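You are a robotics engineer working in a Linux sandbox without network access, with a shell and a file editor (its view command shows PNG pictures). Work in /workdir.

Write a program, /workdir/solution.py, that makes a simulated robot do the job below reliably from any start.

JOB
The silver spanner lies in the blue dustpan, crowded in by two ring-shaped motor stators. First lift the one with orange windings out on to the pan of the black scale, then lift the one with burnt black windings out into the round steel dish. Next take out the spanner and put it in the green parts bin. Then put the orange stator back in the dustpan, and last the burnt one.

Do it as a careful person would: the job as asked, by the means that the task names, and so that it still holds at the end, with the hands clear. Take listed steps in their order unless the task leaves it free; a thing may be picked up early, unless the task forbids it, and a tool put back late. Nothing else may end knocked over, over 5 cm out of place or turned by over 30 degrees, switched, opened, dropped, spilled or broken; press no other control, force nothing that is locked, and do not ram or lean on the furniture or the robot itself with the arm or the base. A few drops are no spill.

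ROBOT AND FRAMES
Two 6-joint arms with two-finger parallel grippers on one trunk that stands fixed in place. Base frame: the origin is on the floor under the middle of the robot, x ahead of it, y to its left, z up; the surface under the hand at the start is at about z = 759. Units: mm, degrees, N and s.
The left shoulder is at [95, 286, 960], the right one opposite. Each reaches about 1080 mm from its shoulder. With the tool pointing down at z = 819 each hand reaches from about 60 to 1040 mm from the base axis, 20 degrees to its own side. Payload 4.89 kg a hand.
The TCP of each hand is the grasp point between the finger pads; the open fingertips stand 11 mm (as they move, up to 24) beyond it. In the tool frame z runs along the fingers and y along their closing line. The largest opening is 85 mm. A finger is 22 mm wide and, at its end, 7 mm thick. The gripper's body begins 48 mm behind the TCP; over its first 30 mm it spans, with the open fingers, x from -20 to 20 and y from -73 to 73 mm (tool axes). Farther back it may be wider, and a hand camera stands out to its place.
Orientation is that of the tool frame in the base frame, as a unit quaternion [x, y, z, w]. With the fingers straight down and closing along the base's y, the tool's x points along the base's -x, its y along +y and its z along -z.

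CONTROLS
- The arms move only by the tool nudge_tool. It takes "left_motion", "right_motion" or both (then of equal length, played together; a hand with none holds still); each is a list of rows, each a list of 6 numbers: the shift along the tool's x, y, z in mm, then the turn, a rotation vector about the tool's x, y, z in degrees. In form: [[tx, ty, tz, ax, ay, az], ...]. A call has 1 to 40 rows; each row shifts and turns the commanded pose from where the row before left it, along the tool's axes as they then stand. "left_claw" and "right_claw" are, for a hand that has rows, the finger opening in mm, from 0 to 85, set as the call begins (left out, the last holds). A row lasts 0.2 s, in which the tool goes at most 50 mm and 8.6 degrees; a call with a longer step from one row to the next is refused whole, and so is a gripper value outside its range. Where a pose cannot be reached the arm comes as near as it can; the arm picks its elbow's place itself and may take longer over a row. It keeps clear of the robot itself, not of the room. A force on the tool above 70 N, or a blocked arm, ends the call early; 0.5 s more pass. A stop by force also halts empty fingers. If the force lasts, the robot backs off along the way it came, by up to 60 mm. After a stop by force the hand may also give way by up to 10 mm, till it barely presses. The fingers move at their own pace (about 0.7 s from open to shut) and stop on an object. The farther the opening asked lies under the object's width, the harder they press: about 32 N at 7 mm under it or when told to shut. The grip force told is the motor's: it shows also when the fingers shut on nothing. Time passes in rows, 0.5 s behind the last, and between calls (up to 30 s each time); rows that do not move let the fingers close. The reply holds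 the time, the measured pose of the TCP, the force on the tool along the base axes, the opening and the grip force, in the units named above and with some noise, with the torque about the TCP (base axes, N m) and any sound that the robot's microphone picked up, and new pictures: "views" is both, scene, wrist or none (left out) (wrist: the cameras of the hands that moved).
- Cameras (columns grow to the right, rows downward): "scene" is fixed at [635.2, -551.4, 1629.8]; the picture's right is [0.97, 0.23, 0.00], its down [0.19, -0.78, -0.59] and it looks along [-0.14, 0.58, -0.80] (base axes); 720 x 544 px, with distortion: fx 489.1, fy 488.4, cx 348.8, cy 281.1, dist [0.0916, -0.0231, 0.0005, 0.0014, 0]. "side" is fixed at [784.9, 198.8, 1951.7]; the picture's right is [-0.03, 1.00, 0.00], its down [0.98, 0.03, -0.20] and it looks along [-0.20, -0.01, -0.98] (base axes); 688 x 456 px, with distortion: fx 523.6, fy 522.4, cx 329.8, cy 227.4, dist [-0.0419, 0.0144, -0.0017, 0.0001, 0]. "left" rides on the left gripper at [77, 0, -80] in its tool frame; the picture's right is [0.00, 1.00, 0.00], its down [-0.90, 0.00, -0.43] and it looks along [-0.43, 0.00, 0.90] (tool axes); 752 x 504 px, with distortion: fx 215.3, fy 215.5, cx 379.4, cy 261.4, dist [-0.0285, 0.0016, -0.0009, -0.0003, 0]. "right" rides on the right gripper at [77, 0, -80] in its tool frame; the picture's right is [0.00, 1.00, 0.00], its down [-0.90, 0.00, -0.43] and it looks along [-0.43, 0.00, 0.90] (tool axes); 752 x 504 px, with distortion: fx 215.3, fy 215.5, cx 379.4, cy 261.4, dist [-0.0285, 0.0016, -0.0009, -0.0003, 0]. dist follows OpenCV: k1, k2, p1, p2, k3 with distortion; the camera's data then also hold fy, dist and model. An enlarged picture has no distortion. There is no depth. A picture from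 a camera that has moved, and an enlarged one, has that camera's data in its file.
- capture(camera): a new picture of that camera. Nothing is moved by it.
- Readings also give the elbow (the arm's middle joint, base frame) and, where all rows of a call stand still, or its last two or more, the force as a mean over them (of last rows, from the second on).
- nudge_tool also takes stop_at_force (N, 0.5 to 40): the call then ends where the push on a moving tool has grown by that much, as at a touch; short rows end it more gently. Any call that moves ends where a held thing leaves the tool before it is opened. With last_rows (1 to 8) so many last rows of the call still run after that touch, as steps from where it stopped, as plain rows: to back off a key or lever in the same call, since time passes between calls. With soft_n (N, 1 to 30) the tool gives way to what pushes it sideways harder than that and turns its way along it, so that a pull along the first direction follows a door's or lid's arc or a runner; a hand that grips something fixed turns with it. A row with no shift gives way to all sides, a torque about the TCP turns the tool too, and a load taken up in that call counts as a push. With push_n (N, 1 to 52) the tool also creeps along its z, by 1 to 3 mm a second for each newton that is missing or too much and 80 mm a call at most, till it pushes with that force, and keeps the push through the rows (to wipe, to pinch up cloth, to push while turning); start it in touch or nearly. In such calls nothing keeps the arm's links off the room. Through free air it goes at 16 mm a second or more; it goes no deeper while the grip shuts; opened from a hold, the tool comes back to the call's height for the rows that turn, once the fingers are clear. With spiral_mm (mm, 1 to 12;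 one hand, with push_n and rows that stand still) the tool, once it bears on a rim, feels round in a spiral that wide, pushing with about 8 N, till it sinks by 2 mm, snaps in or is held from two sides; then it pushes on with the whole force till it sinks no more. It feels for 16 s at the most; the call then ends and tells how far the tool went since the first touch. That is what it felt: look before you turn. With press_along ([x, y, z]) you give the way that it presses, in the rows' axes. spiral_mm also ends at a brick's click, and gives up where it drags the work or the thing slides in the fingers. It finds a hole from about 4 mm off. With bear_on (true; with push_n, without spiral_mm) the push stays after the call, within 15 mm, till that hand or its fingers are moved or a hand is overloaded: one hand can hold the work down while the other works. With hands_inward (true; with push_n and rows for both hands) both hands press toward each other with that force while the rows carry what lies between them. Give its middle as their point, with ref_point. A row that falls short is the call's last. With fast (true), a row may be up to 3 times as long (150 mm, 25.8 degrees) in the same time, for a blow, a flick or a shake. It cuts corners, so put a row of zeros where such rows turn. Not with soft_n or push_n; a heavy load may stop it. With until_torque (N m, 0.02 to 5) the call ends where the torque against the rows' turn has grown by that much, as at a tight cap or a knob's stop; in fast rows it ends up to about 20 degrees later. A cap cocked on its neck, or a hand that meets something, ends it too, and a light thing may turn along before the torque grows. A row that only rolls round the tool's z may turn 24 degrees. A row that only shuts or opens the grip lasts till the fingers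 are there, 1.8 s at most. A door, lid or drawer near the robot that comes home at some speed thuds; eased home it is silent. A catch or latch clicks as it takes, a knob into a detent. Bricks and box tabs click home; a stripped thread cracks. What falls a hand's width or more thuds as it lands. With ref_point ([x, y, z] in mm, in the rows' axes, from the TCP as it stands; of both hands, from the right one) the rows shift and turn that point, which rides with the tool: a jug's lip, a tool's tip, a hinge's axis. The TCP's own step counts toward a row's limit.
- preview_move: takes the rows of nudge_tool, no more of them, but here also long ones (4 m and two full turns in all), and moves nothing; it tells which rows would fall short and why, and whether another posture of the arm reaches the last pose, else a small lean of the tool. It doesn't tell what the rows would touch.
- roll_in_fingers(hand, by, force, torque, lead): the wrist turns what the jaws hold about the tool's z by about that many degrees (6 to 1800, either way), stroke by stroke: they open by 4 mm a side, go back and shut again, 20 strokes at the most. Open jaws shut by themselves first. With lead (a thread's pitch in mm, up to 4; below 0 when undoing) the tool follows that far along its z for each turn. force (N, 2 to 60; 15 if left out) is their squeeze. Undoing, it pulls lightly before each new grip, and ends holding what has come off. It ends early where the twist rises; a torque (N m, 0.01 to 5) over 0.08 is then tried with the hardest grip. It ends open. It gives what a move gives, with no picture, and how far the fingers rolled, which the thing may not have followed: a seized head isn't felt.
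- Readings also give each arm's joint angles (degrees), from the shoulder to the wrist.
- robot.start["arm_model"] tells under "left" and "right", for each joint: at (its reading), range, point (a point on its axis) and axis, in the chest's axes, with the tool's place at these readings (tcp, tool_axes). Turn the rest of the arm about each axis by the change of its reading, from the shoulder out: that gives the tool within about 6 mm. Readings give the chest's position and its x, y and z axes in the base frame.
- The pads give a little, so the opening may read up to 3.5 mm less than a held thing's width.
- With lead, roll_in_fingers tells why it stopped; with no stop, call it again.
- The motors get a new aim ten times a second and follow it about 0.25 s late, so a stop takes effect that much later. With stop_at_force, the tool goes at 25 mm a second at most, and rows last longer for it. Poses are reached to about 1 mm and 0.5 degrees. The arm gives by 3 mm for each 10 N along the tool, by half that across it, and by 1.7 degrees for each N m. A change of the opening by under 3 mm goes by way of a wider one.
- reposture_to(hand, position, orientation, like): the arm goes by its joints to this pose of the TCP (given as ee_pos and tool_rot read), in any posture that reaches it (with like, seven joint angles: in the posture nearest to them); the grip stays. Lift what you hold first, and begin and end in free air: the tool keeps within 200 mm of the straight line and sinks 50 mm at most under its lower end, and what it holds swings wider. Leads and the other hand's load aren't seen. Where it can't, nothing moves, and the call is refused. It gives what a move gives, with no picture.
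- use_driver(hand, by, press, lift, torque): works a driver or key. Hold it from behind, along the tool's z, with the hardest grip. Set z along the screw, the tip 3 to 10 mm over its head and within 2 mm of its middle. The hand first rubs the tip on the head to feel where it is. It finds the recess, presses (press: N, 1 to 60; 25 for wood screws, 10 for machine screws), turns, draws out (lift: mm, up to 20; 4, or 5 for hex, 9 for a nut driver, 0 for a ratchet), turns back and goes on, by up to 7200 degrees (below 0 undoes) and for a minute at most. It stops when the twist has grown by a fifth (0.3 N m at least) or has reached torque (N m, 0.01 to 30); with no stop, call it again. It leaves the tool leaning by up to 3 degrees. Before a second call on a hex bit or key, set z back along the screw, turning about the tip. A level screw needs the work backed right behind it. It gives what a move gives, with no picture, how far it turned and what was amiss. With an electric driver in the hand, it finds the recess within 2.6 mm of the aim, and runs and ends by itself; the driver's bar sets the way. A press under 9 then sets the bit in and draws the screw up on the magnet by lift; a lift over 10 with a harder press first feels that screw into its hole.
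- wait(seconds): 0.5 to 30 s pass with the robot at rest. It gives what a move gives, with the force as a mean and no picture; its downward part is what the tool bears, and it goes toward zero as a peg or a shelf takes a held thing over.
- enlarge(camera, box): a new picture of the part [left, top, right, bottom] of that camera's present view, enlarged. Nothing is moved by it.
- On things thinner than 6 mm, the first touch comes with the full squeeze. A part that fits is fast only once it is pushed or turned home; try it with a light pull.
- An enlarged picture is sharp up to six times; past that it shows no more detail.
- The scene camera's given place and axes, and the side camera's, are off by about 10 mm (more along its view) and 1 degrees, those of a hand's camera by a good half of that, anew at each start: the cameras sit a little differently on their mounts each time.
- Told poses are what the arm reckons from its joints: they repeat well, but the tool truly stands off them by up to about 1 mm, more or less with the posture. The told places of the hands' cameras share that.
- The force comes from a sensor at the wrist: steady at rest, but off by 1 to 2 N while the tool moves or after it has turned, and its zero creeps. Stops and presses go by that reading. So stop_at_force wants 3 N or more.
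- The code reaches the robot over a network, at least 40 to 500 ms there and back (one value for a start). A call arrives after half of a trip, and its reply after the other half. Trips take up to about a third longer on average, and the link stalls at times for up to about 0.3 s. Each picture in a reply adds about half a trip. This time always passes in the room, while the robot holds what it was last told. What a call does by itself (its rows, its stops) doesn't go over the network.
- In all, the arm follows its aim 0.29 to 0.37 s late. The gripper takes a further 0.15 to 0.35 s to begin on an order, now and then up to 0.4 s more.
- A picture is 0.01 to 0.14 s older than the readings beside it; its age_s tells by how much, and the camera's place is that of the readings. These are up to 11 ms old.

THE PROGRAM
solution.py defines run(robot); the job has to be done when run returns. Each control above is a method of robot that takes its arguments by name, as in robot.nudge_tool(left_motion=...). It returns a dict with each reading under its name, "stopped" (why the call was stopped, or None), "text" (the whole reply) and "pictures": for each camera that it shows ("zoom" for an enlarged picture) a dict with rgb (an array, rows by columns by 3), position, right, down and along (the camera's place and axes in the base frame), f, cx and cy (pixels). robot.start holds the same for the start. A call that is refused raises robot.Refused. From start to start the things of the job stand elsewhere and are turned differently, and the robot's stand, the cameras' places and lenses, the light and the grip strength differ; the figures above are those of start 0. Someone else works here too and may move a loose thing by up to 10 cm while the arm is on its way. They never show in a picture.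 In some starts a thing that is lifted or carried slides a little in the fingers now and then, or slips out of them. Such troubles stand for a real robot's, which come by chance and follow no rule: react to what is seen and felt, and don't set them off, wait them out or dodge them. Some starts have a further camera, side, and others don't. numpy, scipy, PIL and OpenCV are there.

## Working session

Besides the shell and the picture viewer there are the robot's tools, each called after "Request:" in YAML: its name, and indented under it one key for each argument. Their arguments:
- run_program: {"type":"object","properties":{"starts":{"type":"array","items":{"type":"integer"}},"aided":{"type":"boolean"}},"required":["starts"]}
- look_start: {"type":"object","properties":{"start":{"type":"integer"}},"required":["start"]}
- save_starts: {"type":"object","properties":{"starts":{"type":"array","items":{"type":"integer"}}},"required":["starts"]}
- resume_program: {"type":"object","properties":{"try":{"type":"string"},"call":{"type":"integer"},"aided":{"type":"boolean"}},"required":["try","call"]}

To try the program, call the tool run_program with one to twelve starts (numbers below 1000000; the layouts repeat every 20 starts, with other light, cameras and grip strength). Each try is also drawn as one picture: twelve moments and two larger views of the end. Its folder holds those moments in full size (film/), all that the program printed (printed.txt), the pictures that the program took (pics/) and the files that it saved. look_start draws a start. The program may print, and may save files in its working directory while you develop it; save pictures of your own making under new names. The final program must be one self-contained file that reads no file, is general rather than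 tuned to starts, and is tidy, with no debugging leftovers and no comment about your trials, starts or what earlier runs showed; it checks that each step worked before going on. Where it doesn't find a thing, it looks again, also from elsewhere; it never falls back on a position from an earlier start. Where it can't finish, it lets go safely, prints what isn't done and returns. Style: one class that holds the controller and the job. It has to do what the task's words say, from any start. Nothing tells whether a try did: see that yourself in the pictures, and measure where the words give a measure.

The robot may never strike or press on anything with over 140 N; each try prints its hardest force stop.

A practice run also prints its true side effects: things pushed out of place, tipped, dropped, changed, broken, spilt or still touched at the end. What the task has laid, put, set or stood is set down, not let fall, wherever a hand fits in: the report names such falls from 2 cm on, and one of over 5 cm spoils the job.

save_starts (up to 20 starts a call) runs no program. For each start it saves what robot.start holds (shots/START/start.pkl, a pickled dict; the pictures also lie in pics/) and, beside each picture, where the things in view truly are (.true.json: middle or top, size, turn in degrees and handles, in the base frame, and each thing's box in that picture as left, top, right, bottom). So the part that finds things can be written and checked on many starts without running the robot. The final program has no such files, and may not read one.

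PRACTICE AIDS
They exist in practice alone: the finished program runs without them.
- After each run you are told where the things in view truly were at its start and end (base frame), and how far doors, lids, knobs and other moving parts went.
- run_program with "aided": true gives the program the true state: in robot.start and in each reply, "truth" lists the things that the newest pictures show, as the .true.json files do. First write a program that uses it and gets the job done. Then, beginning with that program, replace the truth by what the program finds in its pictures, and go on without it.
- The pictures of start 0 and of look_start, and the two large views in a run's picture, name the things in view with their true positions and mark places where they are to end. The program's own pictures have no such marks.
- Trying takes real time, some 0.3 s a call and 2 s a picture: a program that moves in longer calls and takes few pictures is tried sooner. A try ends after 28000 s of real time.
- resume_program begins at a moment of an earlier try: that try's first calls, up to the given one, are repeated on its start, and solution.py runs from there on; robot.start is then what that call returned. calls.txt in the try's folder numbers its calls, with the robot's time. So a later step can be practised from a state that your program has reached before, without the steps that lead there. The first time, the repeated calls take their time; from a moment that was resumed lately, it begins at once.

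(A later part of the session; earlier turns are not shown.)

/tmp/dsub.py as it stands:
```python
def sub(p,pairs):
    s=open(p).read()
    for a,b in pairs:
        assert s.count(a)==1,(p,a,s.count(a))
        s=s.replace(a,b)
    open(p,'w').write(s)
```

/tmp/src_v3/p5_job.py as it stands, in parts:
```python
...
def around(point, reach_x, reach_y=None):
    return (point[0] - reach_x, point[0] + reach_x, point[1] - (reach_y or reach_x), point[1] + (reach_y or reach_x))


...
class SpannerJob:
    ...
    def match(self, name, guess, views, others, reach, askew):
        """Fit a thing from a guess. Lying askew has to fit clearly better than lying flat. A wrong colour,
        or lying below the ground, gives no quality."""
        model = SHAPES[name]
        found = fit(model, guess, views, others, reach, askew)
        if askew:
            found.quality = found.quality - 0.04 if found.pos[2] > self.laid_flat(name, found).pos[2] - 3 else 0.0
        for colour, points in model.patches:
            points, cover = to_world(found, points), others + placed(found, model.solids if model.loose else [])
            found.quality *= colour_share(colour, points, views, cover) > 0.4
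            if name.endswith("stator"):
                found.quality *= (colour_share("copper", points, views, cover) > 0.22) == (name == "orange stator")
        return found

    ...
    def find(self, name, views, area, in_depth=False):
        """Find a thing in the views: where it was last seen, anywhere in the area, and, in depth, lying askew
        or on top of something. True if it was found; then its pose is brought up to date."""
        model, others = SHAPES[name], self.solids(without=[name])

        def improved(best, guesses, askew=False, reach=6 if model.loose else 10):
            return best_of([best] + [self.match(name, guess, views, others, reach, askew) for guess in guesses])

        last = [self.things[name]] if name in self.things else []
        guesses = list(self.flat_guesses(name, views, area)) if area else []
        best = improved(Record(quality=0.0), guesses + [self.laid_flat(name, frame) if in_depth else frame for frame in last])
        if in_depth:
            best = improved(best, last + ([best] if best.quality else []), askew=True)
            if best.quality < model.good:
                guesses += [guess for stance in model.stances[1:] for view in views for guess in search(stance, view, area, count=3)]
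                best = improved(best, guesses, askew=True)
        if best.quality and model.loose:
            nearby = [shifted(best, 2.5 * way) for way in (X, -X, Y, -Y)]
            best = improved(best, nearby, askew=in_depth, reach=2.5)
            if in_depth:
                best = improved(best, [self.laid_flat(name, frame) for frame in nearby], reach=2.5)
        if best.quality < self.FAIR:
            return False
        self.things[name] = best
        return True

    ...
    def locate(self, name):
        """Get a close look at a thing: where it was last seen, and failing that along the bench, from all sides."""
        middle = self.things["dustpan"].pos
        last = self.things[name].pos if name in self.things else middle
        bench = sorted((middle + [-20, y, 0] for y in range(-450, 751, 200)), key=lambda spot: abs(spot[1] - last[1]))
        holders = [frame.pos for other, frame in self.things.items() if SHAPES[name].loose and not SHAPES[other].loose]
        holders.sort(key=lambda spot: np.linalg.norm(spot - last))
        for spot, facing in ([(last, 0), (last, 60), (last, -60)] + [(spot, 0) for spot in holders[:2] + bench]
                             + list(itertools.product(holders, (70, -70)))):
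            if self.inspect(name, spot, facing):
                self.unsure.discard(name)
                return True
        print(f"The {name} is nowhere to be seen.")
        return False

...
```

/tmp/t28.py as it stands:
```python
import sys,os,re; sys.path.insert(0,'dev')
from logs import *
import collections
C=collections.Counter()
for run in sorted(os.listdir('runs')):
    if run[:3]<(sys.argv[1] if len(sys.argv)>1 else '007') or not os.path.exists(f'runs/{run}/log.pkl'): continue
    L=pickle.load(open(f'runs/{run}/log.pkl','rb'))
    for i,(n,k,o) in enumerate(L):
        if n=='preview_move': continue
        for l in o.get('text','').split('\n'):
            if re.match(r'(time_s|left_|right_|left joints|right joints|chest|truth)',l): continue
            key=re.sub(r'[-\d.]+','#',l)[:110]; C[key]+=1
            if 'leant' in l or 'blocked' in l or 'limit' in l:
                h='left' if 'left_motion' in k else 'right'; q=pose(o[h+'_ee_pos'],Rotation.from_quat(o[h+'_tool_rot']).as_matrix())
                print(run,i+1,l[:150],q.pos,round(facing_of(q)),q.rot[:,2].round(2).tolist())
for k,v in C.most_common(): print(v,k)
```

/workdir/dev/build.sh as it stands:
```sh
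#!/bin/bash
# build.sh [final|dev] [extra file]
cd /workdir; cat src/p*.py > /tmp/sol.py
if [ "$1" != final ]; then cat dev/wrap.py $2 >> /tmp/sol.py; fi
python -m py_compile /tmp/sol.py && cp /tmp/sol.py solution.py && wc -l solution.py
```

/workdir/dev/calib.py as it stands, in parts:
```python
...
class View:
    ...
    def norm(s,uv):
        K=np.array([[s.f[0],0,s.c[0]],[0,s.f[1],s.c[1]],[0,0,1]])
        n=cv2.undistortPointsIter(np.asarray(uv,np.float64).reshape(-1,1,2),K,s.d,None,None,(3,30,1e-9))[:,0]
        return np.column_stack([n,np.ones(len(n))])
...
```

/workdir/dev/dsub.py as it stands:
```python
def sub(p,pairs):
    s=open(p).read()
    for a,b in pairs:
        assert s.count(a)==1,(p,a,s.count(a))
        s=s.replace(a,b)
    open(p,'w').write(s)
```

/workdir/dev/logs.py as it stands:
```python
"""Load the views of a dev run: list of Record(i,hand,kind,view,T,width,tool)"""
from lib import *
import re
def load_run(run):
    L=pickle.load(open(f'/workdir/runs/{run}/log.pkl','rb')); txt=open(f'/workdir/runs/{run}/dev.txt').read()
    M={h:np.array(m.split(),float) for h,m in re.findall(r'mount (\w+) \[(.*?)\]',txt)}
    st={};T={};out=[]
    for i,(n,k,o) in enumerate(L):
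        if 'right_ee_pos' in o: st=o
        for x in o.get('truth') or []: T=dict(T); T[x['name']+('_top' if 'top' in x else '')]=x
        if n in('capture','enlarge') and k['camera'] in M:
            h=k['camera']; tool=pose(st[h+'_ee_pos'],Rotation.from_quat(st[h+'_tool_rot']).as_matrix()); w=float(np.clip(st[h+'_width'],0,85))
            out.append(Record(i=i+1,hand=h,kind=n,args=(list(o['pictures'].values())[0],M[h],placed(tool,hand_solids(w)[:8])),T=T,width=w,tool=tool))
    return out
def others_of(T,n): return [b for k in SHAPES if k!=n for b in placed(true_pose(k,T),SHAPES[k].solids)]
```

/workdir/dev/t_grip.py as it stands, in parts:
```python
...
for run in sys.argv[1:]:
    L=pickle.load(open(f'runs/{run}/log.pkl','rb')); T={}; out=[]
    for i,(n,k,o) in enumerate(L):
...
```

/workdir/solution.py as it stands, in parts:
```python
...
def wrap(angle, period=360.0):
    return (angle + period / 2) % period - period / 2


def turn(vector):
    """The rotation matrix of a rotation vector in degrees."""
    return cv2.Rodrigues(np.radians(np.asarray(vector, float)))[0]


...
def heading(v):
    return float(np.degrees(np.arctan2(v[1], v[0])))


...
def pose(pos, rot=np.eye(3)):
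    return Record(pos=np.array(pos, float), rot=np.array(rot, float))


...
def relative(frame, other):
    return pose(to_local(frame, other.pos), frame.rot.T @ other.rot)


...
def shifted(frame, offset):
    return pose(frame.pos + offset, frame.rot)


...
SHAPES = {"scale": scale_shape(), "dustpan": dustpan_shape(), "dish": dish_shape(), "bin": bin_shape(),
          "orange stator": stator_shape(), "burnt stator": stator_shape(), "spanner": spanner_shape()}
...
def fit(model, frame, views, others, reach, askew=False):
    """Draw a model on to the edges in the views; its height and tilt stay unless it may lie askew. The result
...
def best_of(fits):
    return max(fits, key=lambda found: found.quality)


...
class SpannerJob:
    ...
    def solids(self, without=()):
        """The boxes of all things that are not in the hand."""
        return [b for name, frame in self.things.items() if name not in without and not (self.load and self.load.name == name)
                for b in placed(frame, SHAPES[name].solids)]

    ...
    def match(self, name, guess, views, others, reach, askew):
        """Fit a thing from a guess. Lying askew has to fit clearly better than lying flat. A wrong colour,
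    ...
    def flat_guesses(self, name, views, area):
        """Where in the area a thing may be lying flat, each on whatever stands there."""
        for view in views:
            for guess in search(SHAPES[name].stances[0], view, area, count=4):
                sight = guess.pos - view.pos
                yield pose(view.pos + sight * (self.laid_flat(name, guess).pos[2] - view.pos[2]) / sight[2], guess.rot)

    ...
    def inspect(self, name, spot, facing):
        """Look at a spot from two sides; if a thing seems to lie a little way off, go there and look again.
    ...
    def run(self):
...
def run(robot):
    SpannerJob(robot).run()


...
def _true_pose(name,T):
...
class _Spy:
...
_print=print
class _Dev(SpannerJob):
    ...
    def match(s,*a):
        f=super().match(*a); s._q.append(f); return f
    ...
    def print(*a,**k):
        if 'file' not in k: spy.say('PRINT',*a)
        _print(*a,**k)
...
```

```bash
cd /workdir && for d in runs/014_*; do echo == $d; grep -E "BAD|MISS|PRINT|EVENT|plan|CRASH|INJECT|blocked" $d/dev.txt | grep -v "PRINT Done"; done; python /tmp/t28.py 014
```

```text
== runs/014_start202
[  1    0.0] find dustpan n1  OK q 0.61 rival 0.42 tried 4 err [-25.7 -12.4   0. ] yaw -0.9 tilt 0 BAD 0.5s
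[  1    0.0] find dustpan n1  OK q 0.85 rival 0.49 tried 4 err [-0.4  8.5  0. ] yaw -0.1 tilt 0 BAD 0.5s
[  1    0.0] find dustpan n1  OK q 0.82 rival 0.62 tried 4 err [-2.9  6.2  0. ] yaw -0.1 tilt 0 BAD 0.5s
[ 23   39.2] find bin n4  MISS q 0.37 rival 0.34 tried 16 err [-31.4  32.2   0. ] yaw -88.9 tilt 0 1.8s
[ 27   56.0] find bin n2  MISS q 0.00 rival 0.00 tried 8 err [-175.3 -608.     0. ] yaw -58.0 tilt 0 0.6s
[ 31   63.1] find bin n2  MISS q 0.00 rival 0.00 tried 8 err [ -97.1 -607.7    0. ] yaw 31.8 tilt 0 0.6s
[ 35   71.9] find scale n1  OK q 0.60 rival 0.00 tried 1 err [-1.7 16.2  0. ] yaw 0.0 tilt 0 BAD 0.0s
[ 35   71.9] find scale n1  OK q 0.66 rival 0.59 tried 5 err [23.2 -9.4  0. ] yaw 89.7 tilt 0 BAD 0.2s
[ 35   71.9] find bin n2  MISS q 0.00 rival 0.00 tried 8 err [-176.2 -607.1    0. ] yaw -58.1 tilt 0 0.6s
[ 39   79.2] find scale n2  MISS q 0.30 rival 0.00 tried 1 err [23.4 -9.7  0. ] yaw 90.2 tilt 0 0.0s
[ 39   79.2] find bin n2  MISS q 0.00 rival 0.00 tried 8 err [-124.6 -741.4    0. ] yaw 29.5 tilt 0 0.6s
[ 43   86.0] find bin n2  MISS q 0.00 rival 0.00 tried 8 err [-177.2 -610.5    0. ] yaw -54.2 tilt 0 0.6s
[ 47   94.2] find bin n2  MISS q 0.00 rival 0.00 tried 8 err [-184.2 -870.5    0. ] yaw -58.0 tilt 0 0.6s
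[ 56  108.4] find bin n2  OK q 0.62 rival 0.41 tried 9 err [6.3 1.2 0. ] yaw 0.9 tilt 0 BAD 0.6s
[ 68  122.3] plan orange stator scale right grasp [0. 0. 0.] 85 facing -0 slope 0 -> seat [ 640. -415.  800.] facing 0 cost 0.0 0.4s
[ 98  168.0] plan burnt stator dish left grasp [0. 0. 0.] 85 facing 0 slope 0 -> seat [599. 230. 796.] facing 0 cost 0.0 0.5s
[106  185.3] find dustpan n1  OK q 0.83 rival 0.00 tried 1 err [1.9 6.2 0. ] yaw 0.3 tilt 0 BAD 0.0s
[125  214.9] plan spanner bin left grasp [-3. -0. 18.] 27 facing -90 slope 0 -> seat [778. 472. 786.] facing -31 cost 18.7 2.5s
[144  255.1] find bin n2  OK q 0.62 rival 0.43 tried 9 err [6.1 1.3 0. ] yaw 1.0 tilt 0 BAD 0.7s
[156  272.4] plan orange stator dustpan right grasp [0. 0. 0.] 85 facing 1 slope 0 -> seat [ 702. -116.  785.] facing -0 cost 0.0 0.2s
[182  310.5] plan burnt stator dustpan left grasp [0. 0. 4.] 85 facing -0 slope 0 -> seat [ 604. -112.  789.] facing -0 cost 0.0 0.6s
[190  327.0] find scale n1  OK q 0.71 rival 0.00 tried 1 err [0.6 9.4 0. ] yaw -1.9 tilt 0 BAD 0.0s
== runs/014_start203
[  1    0.0] find dustpan n1  OK q 0.72 rival 0.00 tried 4 err [  3.9 -16.5   0. ] yaw -1.3 tilt 0 BAD 0.5s
[  1    0.0] find dustpan n1  OK q 0.75 rival 0.00 tried 4 err [-1.3 -9.4  0. ] yaw -0.5 tilt 0 BAD 0.5s
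[  1    0.0] find dustpan n1  OK q 0.67 rival 0.00 tried 4 err [-8.7 -4.9  0. ] yaw -0.4 tilt 0 BAD 0.5s
[ 34   63.8] plan orange stator scale right grasp [0. 0. 0.] 85 facing 0 slope 0 -> seat [ 739. -315.  800.] facing 0 cost 0.0 0.3s
[ 64  108.7] plan burnt stator dish left grasp [0. 0. 0.] 85 facing -0 slope 0 -> seat [752. 244. 796.] facing -75 cost 3.0 2.0s
[ 95  166.6] plan spanner bin left grasp [-3. -0. 18.] 27 facing 90 slope 0 -> seat [833. 482. 786.] facing 31 cost 10.8 1.8s
[126  222.0] plan orange stator dustpan right grasp [0. 0. 0.] 85 facing -0 slope 0 -> seat [803. -15. 785.] facing -1 cost 0.0 0.3s
[152  262.2] plan burnt stator dustpan left grasp [0. 0. 0.] 85 facing -75 slope 0 -> seat [702. -17. 785.] facing -0 cost 1.5 0.7s
== runs/014_start204
[  1    0.0] find dustpan n1  OK q 0.74 rival 0.00 tried 4 err [  1. -15.   0.] yaw -0.1 tilt 0 BAD 0.5s
[  1    0.0] find dustpan n1  OK q 0.69 rival 0.50 tried 4 err [-15.5  -5.2   0. ] yaw -0.9 tilt 0 BAD 0.5s
[  1    0.0] find dustpan n1  OK q 0.81 rival 0.00 tried 4 err [ 0.4 10.4  0. ] yaw -0.1 tilt 0 BAD 0.5s
[ 34   63.4] plan orange stator scale right grasp [0. 0. 0.] 85 facing 0 slope 1 -> seat [ 676. -380.  800.] facing 0 cost 0.0 0.5s
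[ 64  107.8] plan burnt stator dish left grasp [0. 0. 0.] 85 facing 0 slope 0 -> seat [687. 181. 796.] facing 75 cost 3.1 1.9s
[ 95  164.4] plan spanner bin left grasp [-3. -0. 18.] 27 facing 90 slope 0 -> seat [725. 458. 786.] facing 26 cost 4.6 2.0s
[126  218.9] plan orange stator dustpan right grasp [0. 0. 0.] 85 facing 0 slope 0 -> seat [737. -80. 785.] facing -0 cost 0.0 0.3s
[152  259.2] plan burnt stator dustpan left grasp [0. 0. 0.] 85 facing 75 slope 0 -> seat [638. -79. 785.] facing -0 cost 1.5 0.7s
== runs/014_start206
[  1    0.0] find dustpan n1  OK q 0.70 rival 0.39 tried 4 err [-10.7  -6.    0. ] yaw 0.5 tilt 0 BAD 0.5s
[  1    0.0] find dustpan n1  OK q 0.81 rival 0.45 tried 4 err [-6.2 -6.7  0. ] yaw -1.1 tilt 0 BAD 0.5s
[ 35   76.7] plan orange stator scale left grasp [0. 0. 0.] 85 facing 0 slope 0 -> seat [ 640. -172.  800.] facing 1 cost 0.0 0.4s
[ 66  139.5] plan burnt stator dish left grasp [0. 0. 0.] 85 facing 0 slope 0 -> seat [703. 451. 796.] facing 0 cost 0.0 0.5s
[ 74  160.5] find dustpan n1  MISS q 0.00 rival 0.00 tried 1 err [-2.   2.5  0. ] yaw -1.3 tilt 0 0.0s
[ 74  160.5] find dustpan n1  MISS q 0.00 rival 0.00 tried 5 err [-2.   2.5  0. ] yaw -1.3 tilt 0 0.4s
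[ 85  183.7] EVENT moved box for tested parts [595. 711. 821.] -> [647. 747. 821.] -116.0 0
[ 99  201.0] plan spanner bin left grasp [-3. -0. 18.] 27 facing -90 slope 0 -> seat [650. 745. 786.] facing -26 cost 4.6 1.4s
[108  229.7] find bin n1  OK q 0.66 rival 0.63 tried 5 err [12.7 -7.4  0. ] yaw 179.7 tilt 0 BAD 0.3s
[110  233.9] find bin n1  OK q 0.63 rival 0.62 tried 5 err [16.  -9.1  0. ] yaw 179.7 tilt 0 BAD 0.2s
[120  252.4] find bin n2  OK q 0.49 rival 0.00 tried 1 err [10.8 -6.3  0. ] yaw 179.6 tilt 0 BAD 0.0s
[132  275.4] plan orange stator dustpan right grasp [0. 0. 0.] 85 facing 1 slope 0 -> seat [700. 124. 785.] facing -0 cost 0.0 0.3s
[158  326.8] plan burnt stator dustpan left grasp [0. 0. 0.] 85 facing -0 slope 0 -> seat [604. 126. 785.] facing -0 cost 0.0 0.2s
== runs/014_start207
[  1    0.0] find dustpan n1  OK q 0.51 rival 0.45 tried 4 err [ 9.5 -4.2  0. ] yaw 1.0 tilt 0 BAD 0.5s
[  1    0.0] find dustpan n1  OK q 0.56 rival 0.30 tried 4 err [-5.9 -5.6  0. ] yaw -0.7 tilt 0 BAD 0.5s
[  1    0.0] find dustpan n1  OK q 0.81 rival 0.45 tried 4 err [11.6  3.6  0. ] yaw 0.0 tilt 0 BAD 0.5s
[ 35   74.1] plan orange stator scale left grasp [0. 0. 4.] 85 facing -0 slope 10 -> seat [ 740. -195.  804.] facing 0 cost 11.0 0.6s
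[ 66  131.9] plan burnt stator dish left grasp [0. 0. 0.] 85 facing -0 slope 0 -> seat [775. 419. 796.] facing 0 cost 0.0 0.6s
[ 95  181.9] plan spanner bin left grasp [-3. -0. 18.] 27 facing 90 slope 0 -> seat [720. 665. 786.] facing 23 cost 4.6 1.5s
[126  246.1] plan orange stator dustpan right grasp [0. 0. 0.] 85 facing 0 slope 20 -> seat [802. 103. 785.] facing -0 cost 2.3 0.4s
[134  263.2] find dustpan n1  OK q 0.75 rival 0.74 tried 5 err [29.1  0.9  0. ] yaw -0.1 tilt 0 BAD 0.3s
[156  300.3] plan burnt stator dustpan left grasp [0. 0. 0.] 85 facing -0 slope 0 -> seat [704. 104. 785.] facing -0 cost 0.0 0.6s
== runs/014_start209
[  1    0.0] find dustpan n1  OK q 0.56 rival 0.28 tried 4 err [ -3.  -44.7   0. ] yaw 0.2 tilt 0 BAD 0.5s
[  1    0.0] find dustpan n1  OK q 0.71 rival 0.46 tried 4 err [-11.8  -1.    0. ] yaw -0.4 tilt 0 BAD 0.5s
[  1    0.0] find dustpan n1  OK q 0.68 rival 0.49 tried 4 err [-12.6   4.9   0. ] yaw 0.3 tilt 0 BAD 0.5s
[ 36   77.6] plan orange stator scale right grasp [0. 0. 4.] 85 facing 0 slope 10 -> seat [ 739. -231.  804.] facing 1 cost 1.0 0.3s
[ 66  123.3] plan burnt stator dish left grasp [0. 0. 0.] 85 facing 0 slope 0 -> seat [751. 327. 796.] facing -75 cost 3.4 2.5s
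[ 95  174.0] plan spanner bin left grasp [-3. -0. 18.] 27 facing -90 slope 0 -> seat [804. 604. 786.] facing -54 cost 4.6 1.9s
[126  233.3] plan orange stator dustpan right grasp [0. 0. 0.] 85 facing 1 slope 10 -> seat [801.  65. 785.] facing -0 cost 1.0 0.3s
[134  249.3] find dustpan n1  OK q 0.91 rival 0.90 tried 5 err [25.8  0.2  0. ] yaw -0.2 tilt 0 BAD 0.3s
[156  284.1] plan burnt stator dustpan left grasp [0. 0. 0.] 85 facing -75 slope 0 -> seat [703.  67. 785.] facing -0 cost 1.5 0.6s
[164  303.5] find scale n1  OK q 0.76 rival 0.00 tried 1 err [-1.2  8.   0. ] yaw -1.5 tilt 0 BAD 0.0s
== runs/014_start213
[  1    0.0] find dustpan n1  OK q 0.72 rival 0.44 tried 4 err [16.6  1.1  0. ] yaw -0.2 tilt 0 BAD 0.5s
[  1    0.0] find dustpan n1  OK q 0.70 rival 0.00 tried 4 err [-2.6 -8.2  0. ] yaw -0.8 tilt 0 BAD 0.5s
[  1    0.0] find dustpan n1  OK q 0.79 rival 0.51 tried 4 err [ -1.5 -11.4   0. ] yaw -0.1 tilt 0 BAD 0.5s
[  1    0.0] find dustpan n1  OK q 0.74 rival 0.40 tried 4 err [ -8.9 -18.4   0. ] yaw 0.3 tilt 0 BAD 0.5s
[ 36   83.8] plan orange stator scale right grasp [0. 0. 0.] 85 facing -0 slope 0 -> seat [ 640. -253.  800.] facing 1 cost 0.0 0.4s
[ 66  134.9] plan burnt stator dish left grasp [0. 0. 0.] 85 facing -0 slope 0 -> seat [652. 305. 796.] facing 75 cost 3.1 2.0s
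[ 95  190.4] plan spanner bin left grasp [-3. -0. 18.] 27 facing 90 slope 0 -> seat [649. 626. 786.] facing 20 cost 4.6 1.6s
[126  255.1] plan orange stator dustpan right grasp [0. 0. 0.] 85 facing -0 slope 0 -> seat [701.  40. 785.] facing -0 cost 0.0 0.2s
[152  303.0] plan burnt stator dustpan left grasp [0. 0. 0.] 85 facing 75 slope 0 -> seat [603.  45. 785.] facing -0 cost 1.5 0.6s
[160  324.3] find scale n1  OK q 0.77 rival 0.00 tried 1 err [-1.3  8.6  0. ] yaw -2.1 tilt 0 BAD 0.0s
== runs/014_start215
[  1    0.0] find dustpan n1  OK q 0.64 rival 0.31 tried 4 err [ 4.4 24.1  0. ] yaw 0.4 tilt 0 BAD 0.5s
[  1    0.0] find dustpan n1  OK q 0.85 rival 0.49 tried 4 err [ 4.8 -8.6  0. ] yaw 0.5 tilt 0 BAD 0.5s
[  1    0.0] find dustpan n1  OK q 0.82 rival 0.47 tried 4 err [-7.7  0.2  0. ] yaw -0.4 tilt 0 BAD 0.5s
[ 36   78.6] plan orange stator scale right grasp [0. 0. 0.] 85 facing -0 slope 0 -> seat [ 689. -214.  800.] facing 0 cost 0.0 0.4s
[ 66  127.6] plan burnt stator dish left grasp [0. 0. 0.] 85 facing -0 slope 0 -> seat [703. 346. 796.] facing -75 cost 3.0 2.3s
[ 95  179.3] plan spanner bin left grasp [-3. -0. 18.] 27 facing 90 slope 0 -> seat [666. 622. 786.] facing 71 cost 4.6 2.5s
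[126  240.5] plan orange stator dustpan right grasp [0. 0. 0.] 85 facing 1 slope 0 -> seat [753.  82. 785.] facing -0 cost 1.6 0.2s
[152  285.2] plan burnt stator dustpan left grasp [0. 0. 4.] 85 facing -75 slope 0 -> seat [653.  86. 789.] facing -0 cost 1.5 0.6s
[160  305.0] find scale n1  OK q 0.77 rival 0.00 tried 1 err [-0.5  7.8  0. ] yaw -1.0 tilt 0 BAD 0.0s
405 taken
200 # times; it has an f, cx and cy of its own
34 stopped in row # (left hand): the force on the tool changed by as much as was asked; the commanded pose now li
14 stopped in row # (right hand): the force on the tool changed by as much as was asked; the commanded pose now l
```

View /workdir/runs/014_start202/film.png

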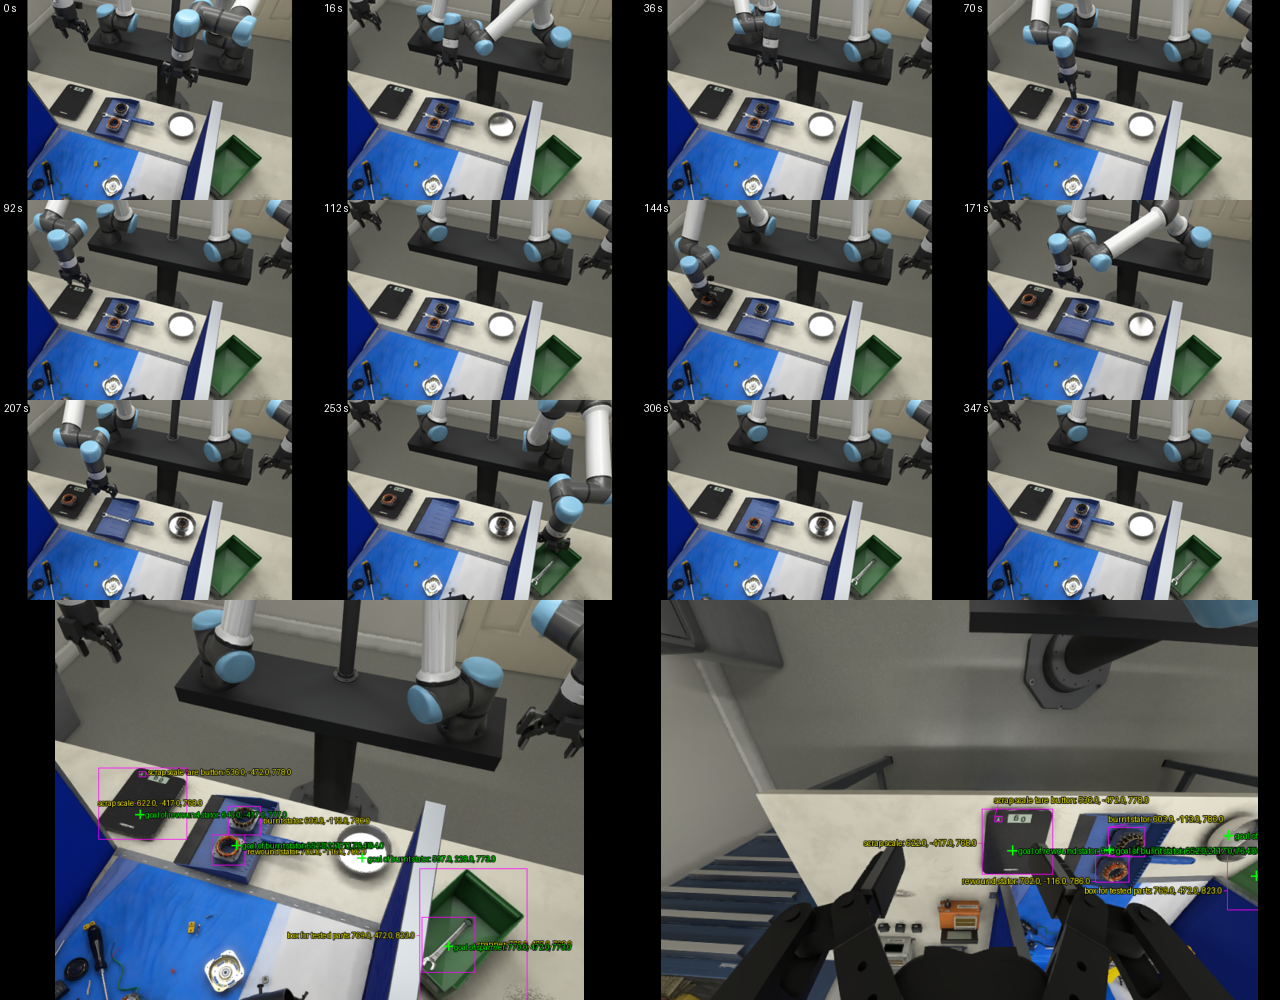

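```bash
cd /workdir && cat > /tmp/t30.py <<'EOF'
import sys,pickle,glob,os,inspect
os.chdir('/tmp'); sys.path.insert(0,'/tmp')
import importlib.util
spec=importlib.util.spec_from_file_location('S','/workdir/solution.py'); S=importlib.util.module_from_spec(spec); spec.loader.exec_module(S)
import numpy as np
class Refused(Exception): pass
class Replay:
    Refused=Refused
    def __init__(s,log): s.log=log; s.i=0; s.start=log[0][2]
    def __getattr__(s,n):
        def call(**k):
            s.i+=1; m,kk,o=s.log[s.i]
            assert m==n,(s.i,m,n)
            return o
        return call
rng=np.random.default_rng(0)
class J(S._Dev):
    def find(s,name,views,area,in_depth=False):
        if inspect.stack()[1].function=='deliver':
            m=S.SHAPES[name]; t=S._true_pose(name,s.robot.T); others=s.solids(without=[name]); s._q=[]
            last=s.things[name]
            def err(f): return np.linalg.norm(f.pos-t.pos)+abs(S.wrap(S.heading(f.rot[:,0])-S.heading(t.rot[:,0]),m.period or 1e-3))
            st=s.match(name,last,views,others,10,False)
            c=[s.match(name,g,views,others,10,False) for g in s.flat_guesses(name,views,area)]
            right=[f.quality for f in c if err(f)<10]; wrong=[f for f in c if err(f)>=10]
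            w=S.best_of(wrong) if wrong else None
            stale=[]
            for k in range(24):
                a=rng.uniform(0,360); r=rng.uniform(30,100)
                f=s.match(name,S.shifted(t,S.turn(S.Z*a)@S.X*r),views,others,10,False)
                if err(f)>10: stale.append(f.quality)
            stale=np.sort(stale)[::-1]
            print(f'{tag} {name:8s} stay q {st.quality:.2f} err {err(st):5.1f} | search right {max(right,default=0):.2f} wrong {w.quality if w else 0:.2f} ({err(w) if w else 0:.0f}) | stale top {np.round(stale[:4],2)}',flush=True)
        return super().find(name,views,area,in_depth)
for d in sys.argv[1:]:
    tag=d[-3:]
    log=pickle.load(open(d+'/log.pkl','rb')); spy=S._Spy(Replay(log)); job=J(spy); spy.job=job
    S.print=lambda *a,**k: S._print(*a,**k) if 'file' in k else None
    try: job.run()
    except AssertionError as e: print('diverged',e)
EOF
(OMP_NUM_THREADS=1 python /tmp/t30.py /workdir/runs/014_start20{2,3,4,6} > /tmp/a.txt 2>&1 & OMP_NUM_THREADS=1 python /tmp/t30.py /workdir/runs/014_start2{07,09,13,15} > /tmp/b.txt 2>&1; wait); cat /tmp/a.txt /tmp/b.txt | sort -k2,2 -s
```

```text
202 bin      stay q 0.69 err   3.9 | search right 0.69 wrong 0.55 (203) | stale top [0.58 0.58 0.58 0.57]
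203 bin      stay q 0.70 err   1.1 | search right 0.70 wrong 0.60 (180) | stale top [0.57 0.57 0.55 0.55]
204 bin      stay q 0.70 err   2.2 | search right 0.70 wrong 0.61 (226) | stale top [0.62 0.62 0.62 0.56]
206 bin      stay q 0.62 err   2.1 | search right 0.63 wrong 0.66 (194) | stale top [0.57 0.52 0.51 0.48]
206 bin      stay q 0.63 err 198.1 | search right 0.62 wrong 0.55 (24) | stale top [0.55 0.51 0.51 0.5 ]
207 bin      stay q 0.65 err   2.7 | search right 0.66 wrong 0.51 (185) | stale top [0.54 0.53 0.42 0.41]
209 bin      stay q 0.61 err   0.9 | search right 0.00 wrong 0.61 (194) | stale top [0.52 0.46 0.38 0.37]
213 bin      stay q 0.63 err   2.1 | search right 0.63 wrong 0.51 (217) | stale top [0.55 0.53 0.51 0.47]
215 bin      stay q 0.71 err   1.9 | search right 0.72 wrong 0.60 (18) | stale top [0.61 0.6  0.52 0.52]
202 dish     stay q 0.88 err   2.9 | search right 0.88 wrong 0.34 (24) | stale top [0.32 0.25 0.2  0.14]
203 dish     stay q 0.79 err   0.7 | search right 0.79 wrong 0.42 (17) | stale top [0.32 0.25 0.19 0.19]
204 dish     stay q 0.87 err   1.1 | search right 0.87 wrong 0.32 (21) | stale top [0.25 0.17 0.15 0.13]
206 dish     stay q 0.90 err   0.6 | search right 0.90 wrong 0.29 (20) | stale top [0.29 0.26 0.21 0.18]
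207 dish     stay q 0.90 err   1.0 | search right 0.90 wrong 0.34 (19) | stale top [0.29 0.24 0.2  0.17]
209 dish     stay q 0.87 err   1.4 | search right 0.87 wrong 0.39 (19) | stale top [0.4  0.19 0.17 0.15]
213 dish     stay q 0.88 err   0.7 | search right 0.88 wrong 0.31 (22) | stale top [0.21 0.19 0.15 0.14]
215 dish     stay q 0.82 err   1.6 | search right 0.82 wrong 0.35 (19) | stale top [0.29 0.26 0.17 0.14]
202 dustpan  stay q 0.95 err   1.3 | search right 0.95 wrong 0.00 (42) | stale top [0.9  0.76 0.69 0.66]
202 dustpan  stay q 0.79 err   3.8 | search right 0.79 wrong 0.00 (37) | stale top [0.57 0.57 0.38 0.38]
203 dustpan  stay q 0.93 err   1.0 | search right 0.93 wrong 0.66 (57) | stale top [0.94 0.75 0.63 0.21]
203 dustpan  stay q 0.92 err   2.1 | search right 0.92 wrong 0.00 (39) | stale top [0.41 0.   0.   0.  ]
204 dustpan  stay q 0.87 err   1.1 | search right 0.86 wrong 0.65 (37) | stale top [0.84 0.84 0.71 0.71]
204 dustpan  stay q 0.87 err   1.3 | search right 0.87 wrong 0.00 (98) | stale top [0.64 0.64 0.5  0.  ]
206 dustpan  stay q 0.83 err   1.6 | search right 0.83 wrong 0.00 (41) | stale top [0.79 0.72 0.72 0.65]
206 dustpan  stay q 0.85 err   1.0 | search right 0.85 wrong 0.00 (37) | stale top [0. 0. 0. 0.]
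207 dustpan  stay q 0.74 err   1.0 | search right 0.74 wrong 0.75 (29) | stale top [0.75 0.57 0.55 0.47]
207 dustpan  stay q 0.68 err  24.5 | search right 0.73 wrong 0.68 (25) | stale top [0.68 0.68 0.68 0.62]
207 dustpan  stay q 0.73 err   1.1 | search right 0.73 wrong 0.52 (67) | stale top [0.58 0.58 0.54 0.53]
207 dustpan  stay q 0.81 err   1.2 | search right 0.81 wrong 0.00 (38) | stale top [0.57 0.57 0.55 0.32]
209 dustpan  stay q 0.90 err   0.5 | search right 0.90 wrong 0.91 (26) | stale top [0.82 0.79 0.77 0.62]
209 dustpan  stay q 0.87 err  23.0 | search right 0.91 wrong 0.87 (23) | stale top [0.8  0.74 0.61 0.61]
209 dustpan  stay q 0.90 err   0.5 | search right 0.90 wrong 0.70 (58) | stale top [0.8  0.63 0.   0.  ]
209 dustpan  stay q 0.79 err   2.0 | search right 0.79 wrong 0.00 (38) | stale top [0.54 0.52 0.48 0.  ]
213 dustpan  stay q 0.93 err   0.9 | search right 0.93 wrong 0.74 (37) | stale top [0.74 0.74 0.73 0.66]
213 dustpan  stay q 0.83 err   2.3 | search right 0.83 wrong 0.00 (138) | stale top [0. 0. 0. 0.]
215 dustpan  stay q 0.85 err   1.7 | search right 0.85 wrong 0.00 (42) | stale top [0.84 0.84 0.69 0.62]
215 dustpan  stay q 0.88 err   1.3 | search right 0.88 wrong 0.00 (39) | stale top [0.57 0.57 0.   0.  ]
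202 scale    stay q 0.77 err   1.6 | search right 0.77 wrong 0.58 (36) | stale top [0.58 0.58 0.42 0.41]
203 scale    stay q 0.85 err   0.5 | search right 0.85 wrong 0.72 (36) | stale top [0.74 0.72 0.65 0.64]
204 scale    stay q 0.82 err   0.3 | search right 0.82 wrong 0.63 (37) | stale top [0.63 0.63 0.63 0.57]
206 scale    stay q 0.70 err   1.6 | search right 0.70 wrong 0.51 (35) | stale top [0.51 0.43 0.36 0.35]
207 scale    stay q 0.62 err   1.7 | search right 0.63 wrong 0.60 (24) | stale top [0.54 0.54 0.43 0.42]
209 scale    stay q 0.91 err   1.6 | search right 0.00 wrong 0.81 (181) | stale top [0.79 0.79 0.79 0.78]
213 scale    stay q 0.83 err   0.8 | search right 0.83 wrong 0.64 (37) | stale top [0.64 0.41 0.41 0.4 ]
215 scale    stay q 0.69 err   2.6 | search right 0.69 wrong 0.49 (35) | stale top [0.46 0.44 0.41 0.39]
```

```bash
cd /workdir && cp solution.py /tmp/sol_014.py && python - <<'EOF'
import sys; sys.path.insert(0,'dev')
from dsub import sub
sub('src/p5_job.py',[
('''        """Fit a thing from a guess. Lying askew has to fit clearly better than lying flat. A wrong colour,
        or lying below the ground, gives no quality."""
        model = SHAPES[name]
        found = fit(model, guess, views, others, reach, askew)
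''','''        """Fit a thing from a guess. Lying askew has to fit clearly better than lying flat, and a holder that
        was shifted or turned better than one that stayed. A wrong colour, or lying below the ground, gives no quality."""
        model = SHAPES[name]
        found = fit(model, guess, views, others, reach, askew)
        if not model.loose and name not in self.unsure:
            change = relative(self.things[name], found)
            found.quality *= 1 - 0.04 * (np.linalg.norm(change.pos) > 8) - 0.07 * (abs(heading(change.rot[:, 0])) > 20)
'''),
('''        guesses = list(self.flat_guesses(name, views, area)) if area else []
''','''        guesses = list(self.flat_guesses(name, views, area)) if area else []
        if not model.loose:
            guesses += [pose(guess.pos, frame.rot) for guess in guesses for frame in last]
'''),
('''        for spot, facing in ([(last, 0), (last, 60), (last, -60)] + [(spot, 0) for spot in holders[:2] + bench]
                             + list(itertools.product(holders, (70, -70)))):
''','''        looks = [(last, facing) for facing in (0, 60, -60) if name in self.things]
        looks += [(spot, 0) for spot in holders[:2] + bench] + list(itertools.product(holders, (70, -70)))
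        for spot, facing in looks:
'''),
])
EOF
dev/build.sh dev
cat > /tmp/t31.py <<'EOF'
# replay with the old program; at each look before set-down, run the new find from true and from stale priors
import sys,pickle,glob,os,inspect,copy
os.chdir('/tmp')
import importlib.util
def load(n,p):
    spec=importlib.util.spec_from_file_location(n,p); S=importlib.util.module_from_spec(spec); spec.loader.exec_module(S); return S
S=load('S','/tmp/sol_014.py'); N=load('N','/workdir/solution.py')
import numpy as np
class Refused(Exception): pass
class Replay:
    Refused=Refused
    def __init__(s,log): s.log=log; s.i=0; s.start=log[0][2]
    def __getattr__(s,n):
        def call(**k):
            s.i+=1; m,kk,o=s.log[s.i]
            assert m==n,(s.i,m,n)
            return o
        return call
rng=np.random.default_rng(0)
class J(S._Dev):
    def find(s,name,views,area,in_depth=False):
        if inspect.stack()[1].function=='deliver':
            m=S.SHAPES[name]; t=S._true_pose(name,s.robot.T)
            if name=='dish': t.rot=np.eye(3)
            def err(f): return np.linalg.norm(f.pos-t.pos)+abs(S.wrap(S.heading(f.rot[:,0])-S.heading(t.rot[:,0]),m.period or 1e-3))
            out=[]
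            for k in range(7):
                j=N.SpannerJob.__new__(N.SpannerJob); j.__dict__.update(s.__dict__); j.things=dict(s.things); j.unsure=set()
                j.things[name]=S.shifted(t,S.turn(S.Z*rng.uniform(0,360))@S.X*(rng.uniform(40,100) if k else 1.5))
                ok=j.find(name,views,S.around(j.things[name].pos,130))
                out.append(round(err(j.things[name])) if ok else 'miss')
            print(tag,f'{name:8s}','stayed',out[0],'moved',out[1:],flush=True)
        return super().find(name,views,area,in_depth)
for d in sys.argv[1:]:
    tag=d[-3:]
    log=pickle.load(open(d+'/log.pkl','rb')); spy=S._Spy(Replay(log)); job=J(spy); spy.job=job
    S.print=lambda *a,**k: S._print(*a,**k) if 'file' in k else None
    try: job.run()
    except AssertionError as e: print('diverged',e)
EOF
(OMP_NUM_THREADS=1 python /tmp/t31.py /workdir/runs/014_start20{2,3,4,6} > /tmp/a.txt 2>&1 & OMP_NUM_THREADS=1 python /tmp/t31.py /workdir/runs/014_start2{07,09,13,15} > /tmp/b.txt 2>&1; wait); cat /tmp/a.txt /tmp/b.txt | sort -k2,2 -s
```

```text
1270 solution.py
202 bin      stayed 4 moved [4, 4, 4, 4, 4, 4]
203 bin      stayed 1 moved [1, 1, 1, 3, 3, 1]
204 bin      stayed 2 moved [2, 2, 2, 2, 2, 2]
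206 bin      stayed 2 moved [5, 2, 2, 2, 2, 2]
206 bin      stayed 2 moved [2, 2, 2, 2, 2, 2]
207 bin      stayed 3 moved [3, 3, 3, 3, 3, 3]
209 bin      stayed 1 moved [1, 1, 1, 1, 1, 1]
213 bin      stayed 2 moved [2, 2, 2, 2, 2, 2]
215 bin      stayed 2 moved [2, 5, 2, 2, 5, 2]
202 dish     stayed 3 moved [3, 3, 3, 3, 3, 3]
203 dish     stayed 1 moved [1, 1, 1, 1, 1, 1]
204 dish     stayed 1 moved [1, 1, 1, 1, 1, 1]
206 dish     stayed 1 moved [1, 1, 1, 1, 1, 1]
207 dish     stayed 1 moved [1, 1, 1, 1, 1, 1]
209 dish     stayed 1 moved [1, 1, 1, 1, 1, 1]
213 dish     stayed 1 moved [1, 1, 1, 1, 1, 1]
215 dish     stayed 2 moved [2, 2, 2, 2, 2, 2]
202 dustpan  stayed 1 moved [1, 1, 1, 1, 1, 1]
202 dustpan  stayed 4 moved [4, 4, 4, 4, 4, 4]
203 dustpan  stayed 1 moved [1, 1, 1, 1, 1, 1]
203 dustpan  stayed 2 moved [2, 2, 2, 2, 2, 2]
204 dustpan  stayed 1 moved [1, 1, 1, 1, 1, 1]
204 dustpan  stayed 1 moved [1, 1, 1, 1, 1, 1]
206 dustpan  stayed 2 moved [2, 2, 2, 2, 2, 2]
206 dustpan  stayed 1 moved [1, 1, 1, 1, 1, 1]
207 dustpan  stayed 1 moved [1, 29, 29, 29, 29, 29]
207 dustpan  stayed 2 moved [2, 2, 2, 2, 2, 2]
207 dustpan  stayed 1 moved [1, 1, 1, 1, 1, 1]
207 dustpan  stayed 1 moved [1, 1, 1, 1, 1, 1]
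209 dustpan  stayed 0 moved [26, 26, 26, 26, 26, 26]
209 dustpan  stayed 1 moved [1, 1, 1, 1, 1, 1]
209 dustpan  stayed 1 moved [1, 1, 1, 1, 1, 1]
209 dustpan  stayed 2 moved [2, 2, 2, 2, 2, 2]
213 dustpan  stayed 1 moved [1, 1, 1, 1, 1, 1]
213 dustpan  stayed 2 moved [2, 2, 2, 2, 2, 2]
215 dustpan  stayed 2 moved [2, 2, 2, 2, 2, 2]
215 dustpan  stayed 1 moved [1, 1, 1, 1, 1, 1]
202 scale    stayed 2 moved [2, 2, 2, 2, 2, 2]
203 scale    stayed 0 moved [0, 0, 0, 0, 0, 0]
204 scale    stayed 0 moved [0, 0, 0, 0, 0, 0]
206 scale    stayed 2 moved [2, 2, 2, 2, 2, 2]
207 scale    stayed 2 moved [2, 2, 2, 2, 2, 2]
209 scale    stayed 2 moved [2, 2, 2, 2, 2, 2]
213 scale    stayed 1 moved [1, 1, 1, 1, 1, 1]
215 scale    stayed 3 moved [3, 3, 3, 3, 3, 3]
```

```bash
cd /workdir && cat dev/inj_sp.py && dev/build.sh dev dev/inj_sp.py
```

```text
def _setup(spy,job):
    rng=np.random.default_rng(int(spy.start['pictures']['scene']['rgb'].astype(np.int64).sum())%100000)
    st=Record(armed=False,n=0)
    carry=job.carry
    job.STEPS=job.STEPS[:3]
    def c(goal):
        st.armed=job.load.name=='spanner' and st.n<3 and np.linalg.norm((goal.pos-job.tool().pos)[:2])>100; st.n+=st.armed; st.goal=goal; return carry(goal)
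    job.carry=c
    def hook(s,n,k):
        if n=='nudge_tool' and st.armed:
            st.armed=False; h=job.hand; rows=k[h+'_motion']
            p=job.tool(); D=[]
            for r in rows: p=compose(p,pose(r[:3],turn(r[3:]))); D.append(np.linalg.norm((p.pos-st.goal.pos)[:2]))
            last=max(3,sum(d>70 for d in D)); cut=int(rng.integers(max(2,last//4),last+1)); cut=min(cut,len(rows)-1)
            s.raw(n,{h+'_motion':rows[:cut]})
            s.say('INJECT drop',job.load.name,cut,'of',len(rows))
            s.raw(n,{h+'_motion':[[0.]*6]*2,h+'_claw':26})
            o=dict(s.raw(n,{h+'_motion':rows[cut:cut+1]+[[0.]*6]*2,h+'_claw':0})); o['stopped']='stopped: the held thing left the tool'
            return o
    spy.hook=hook
1291 solution.py
```

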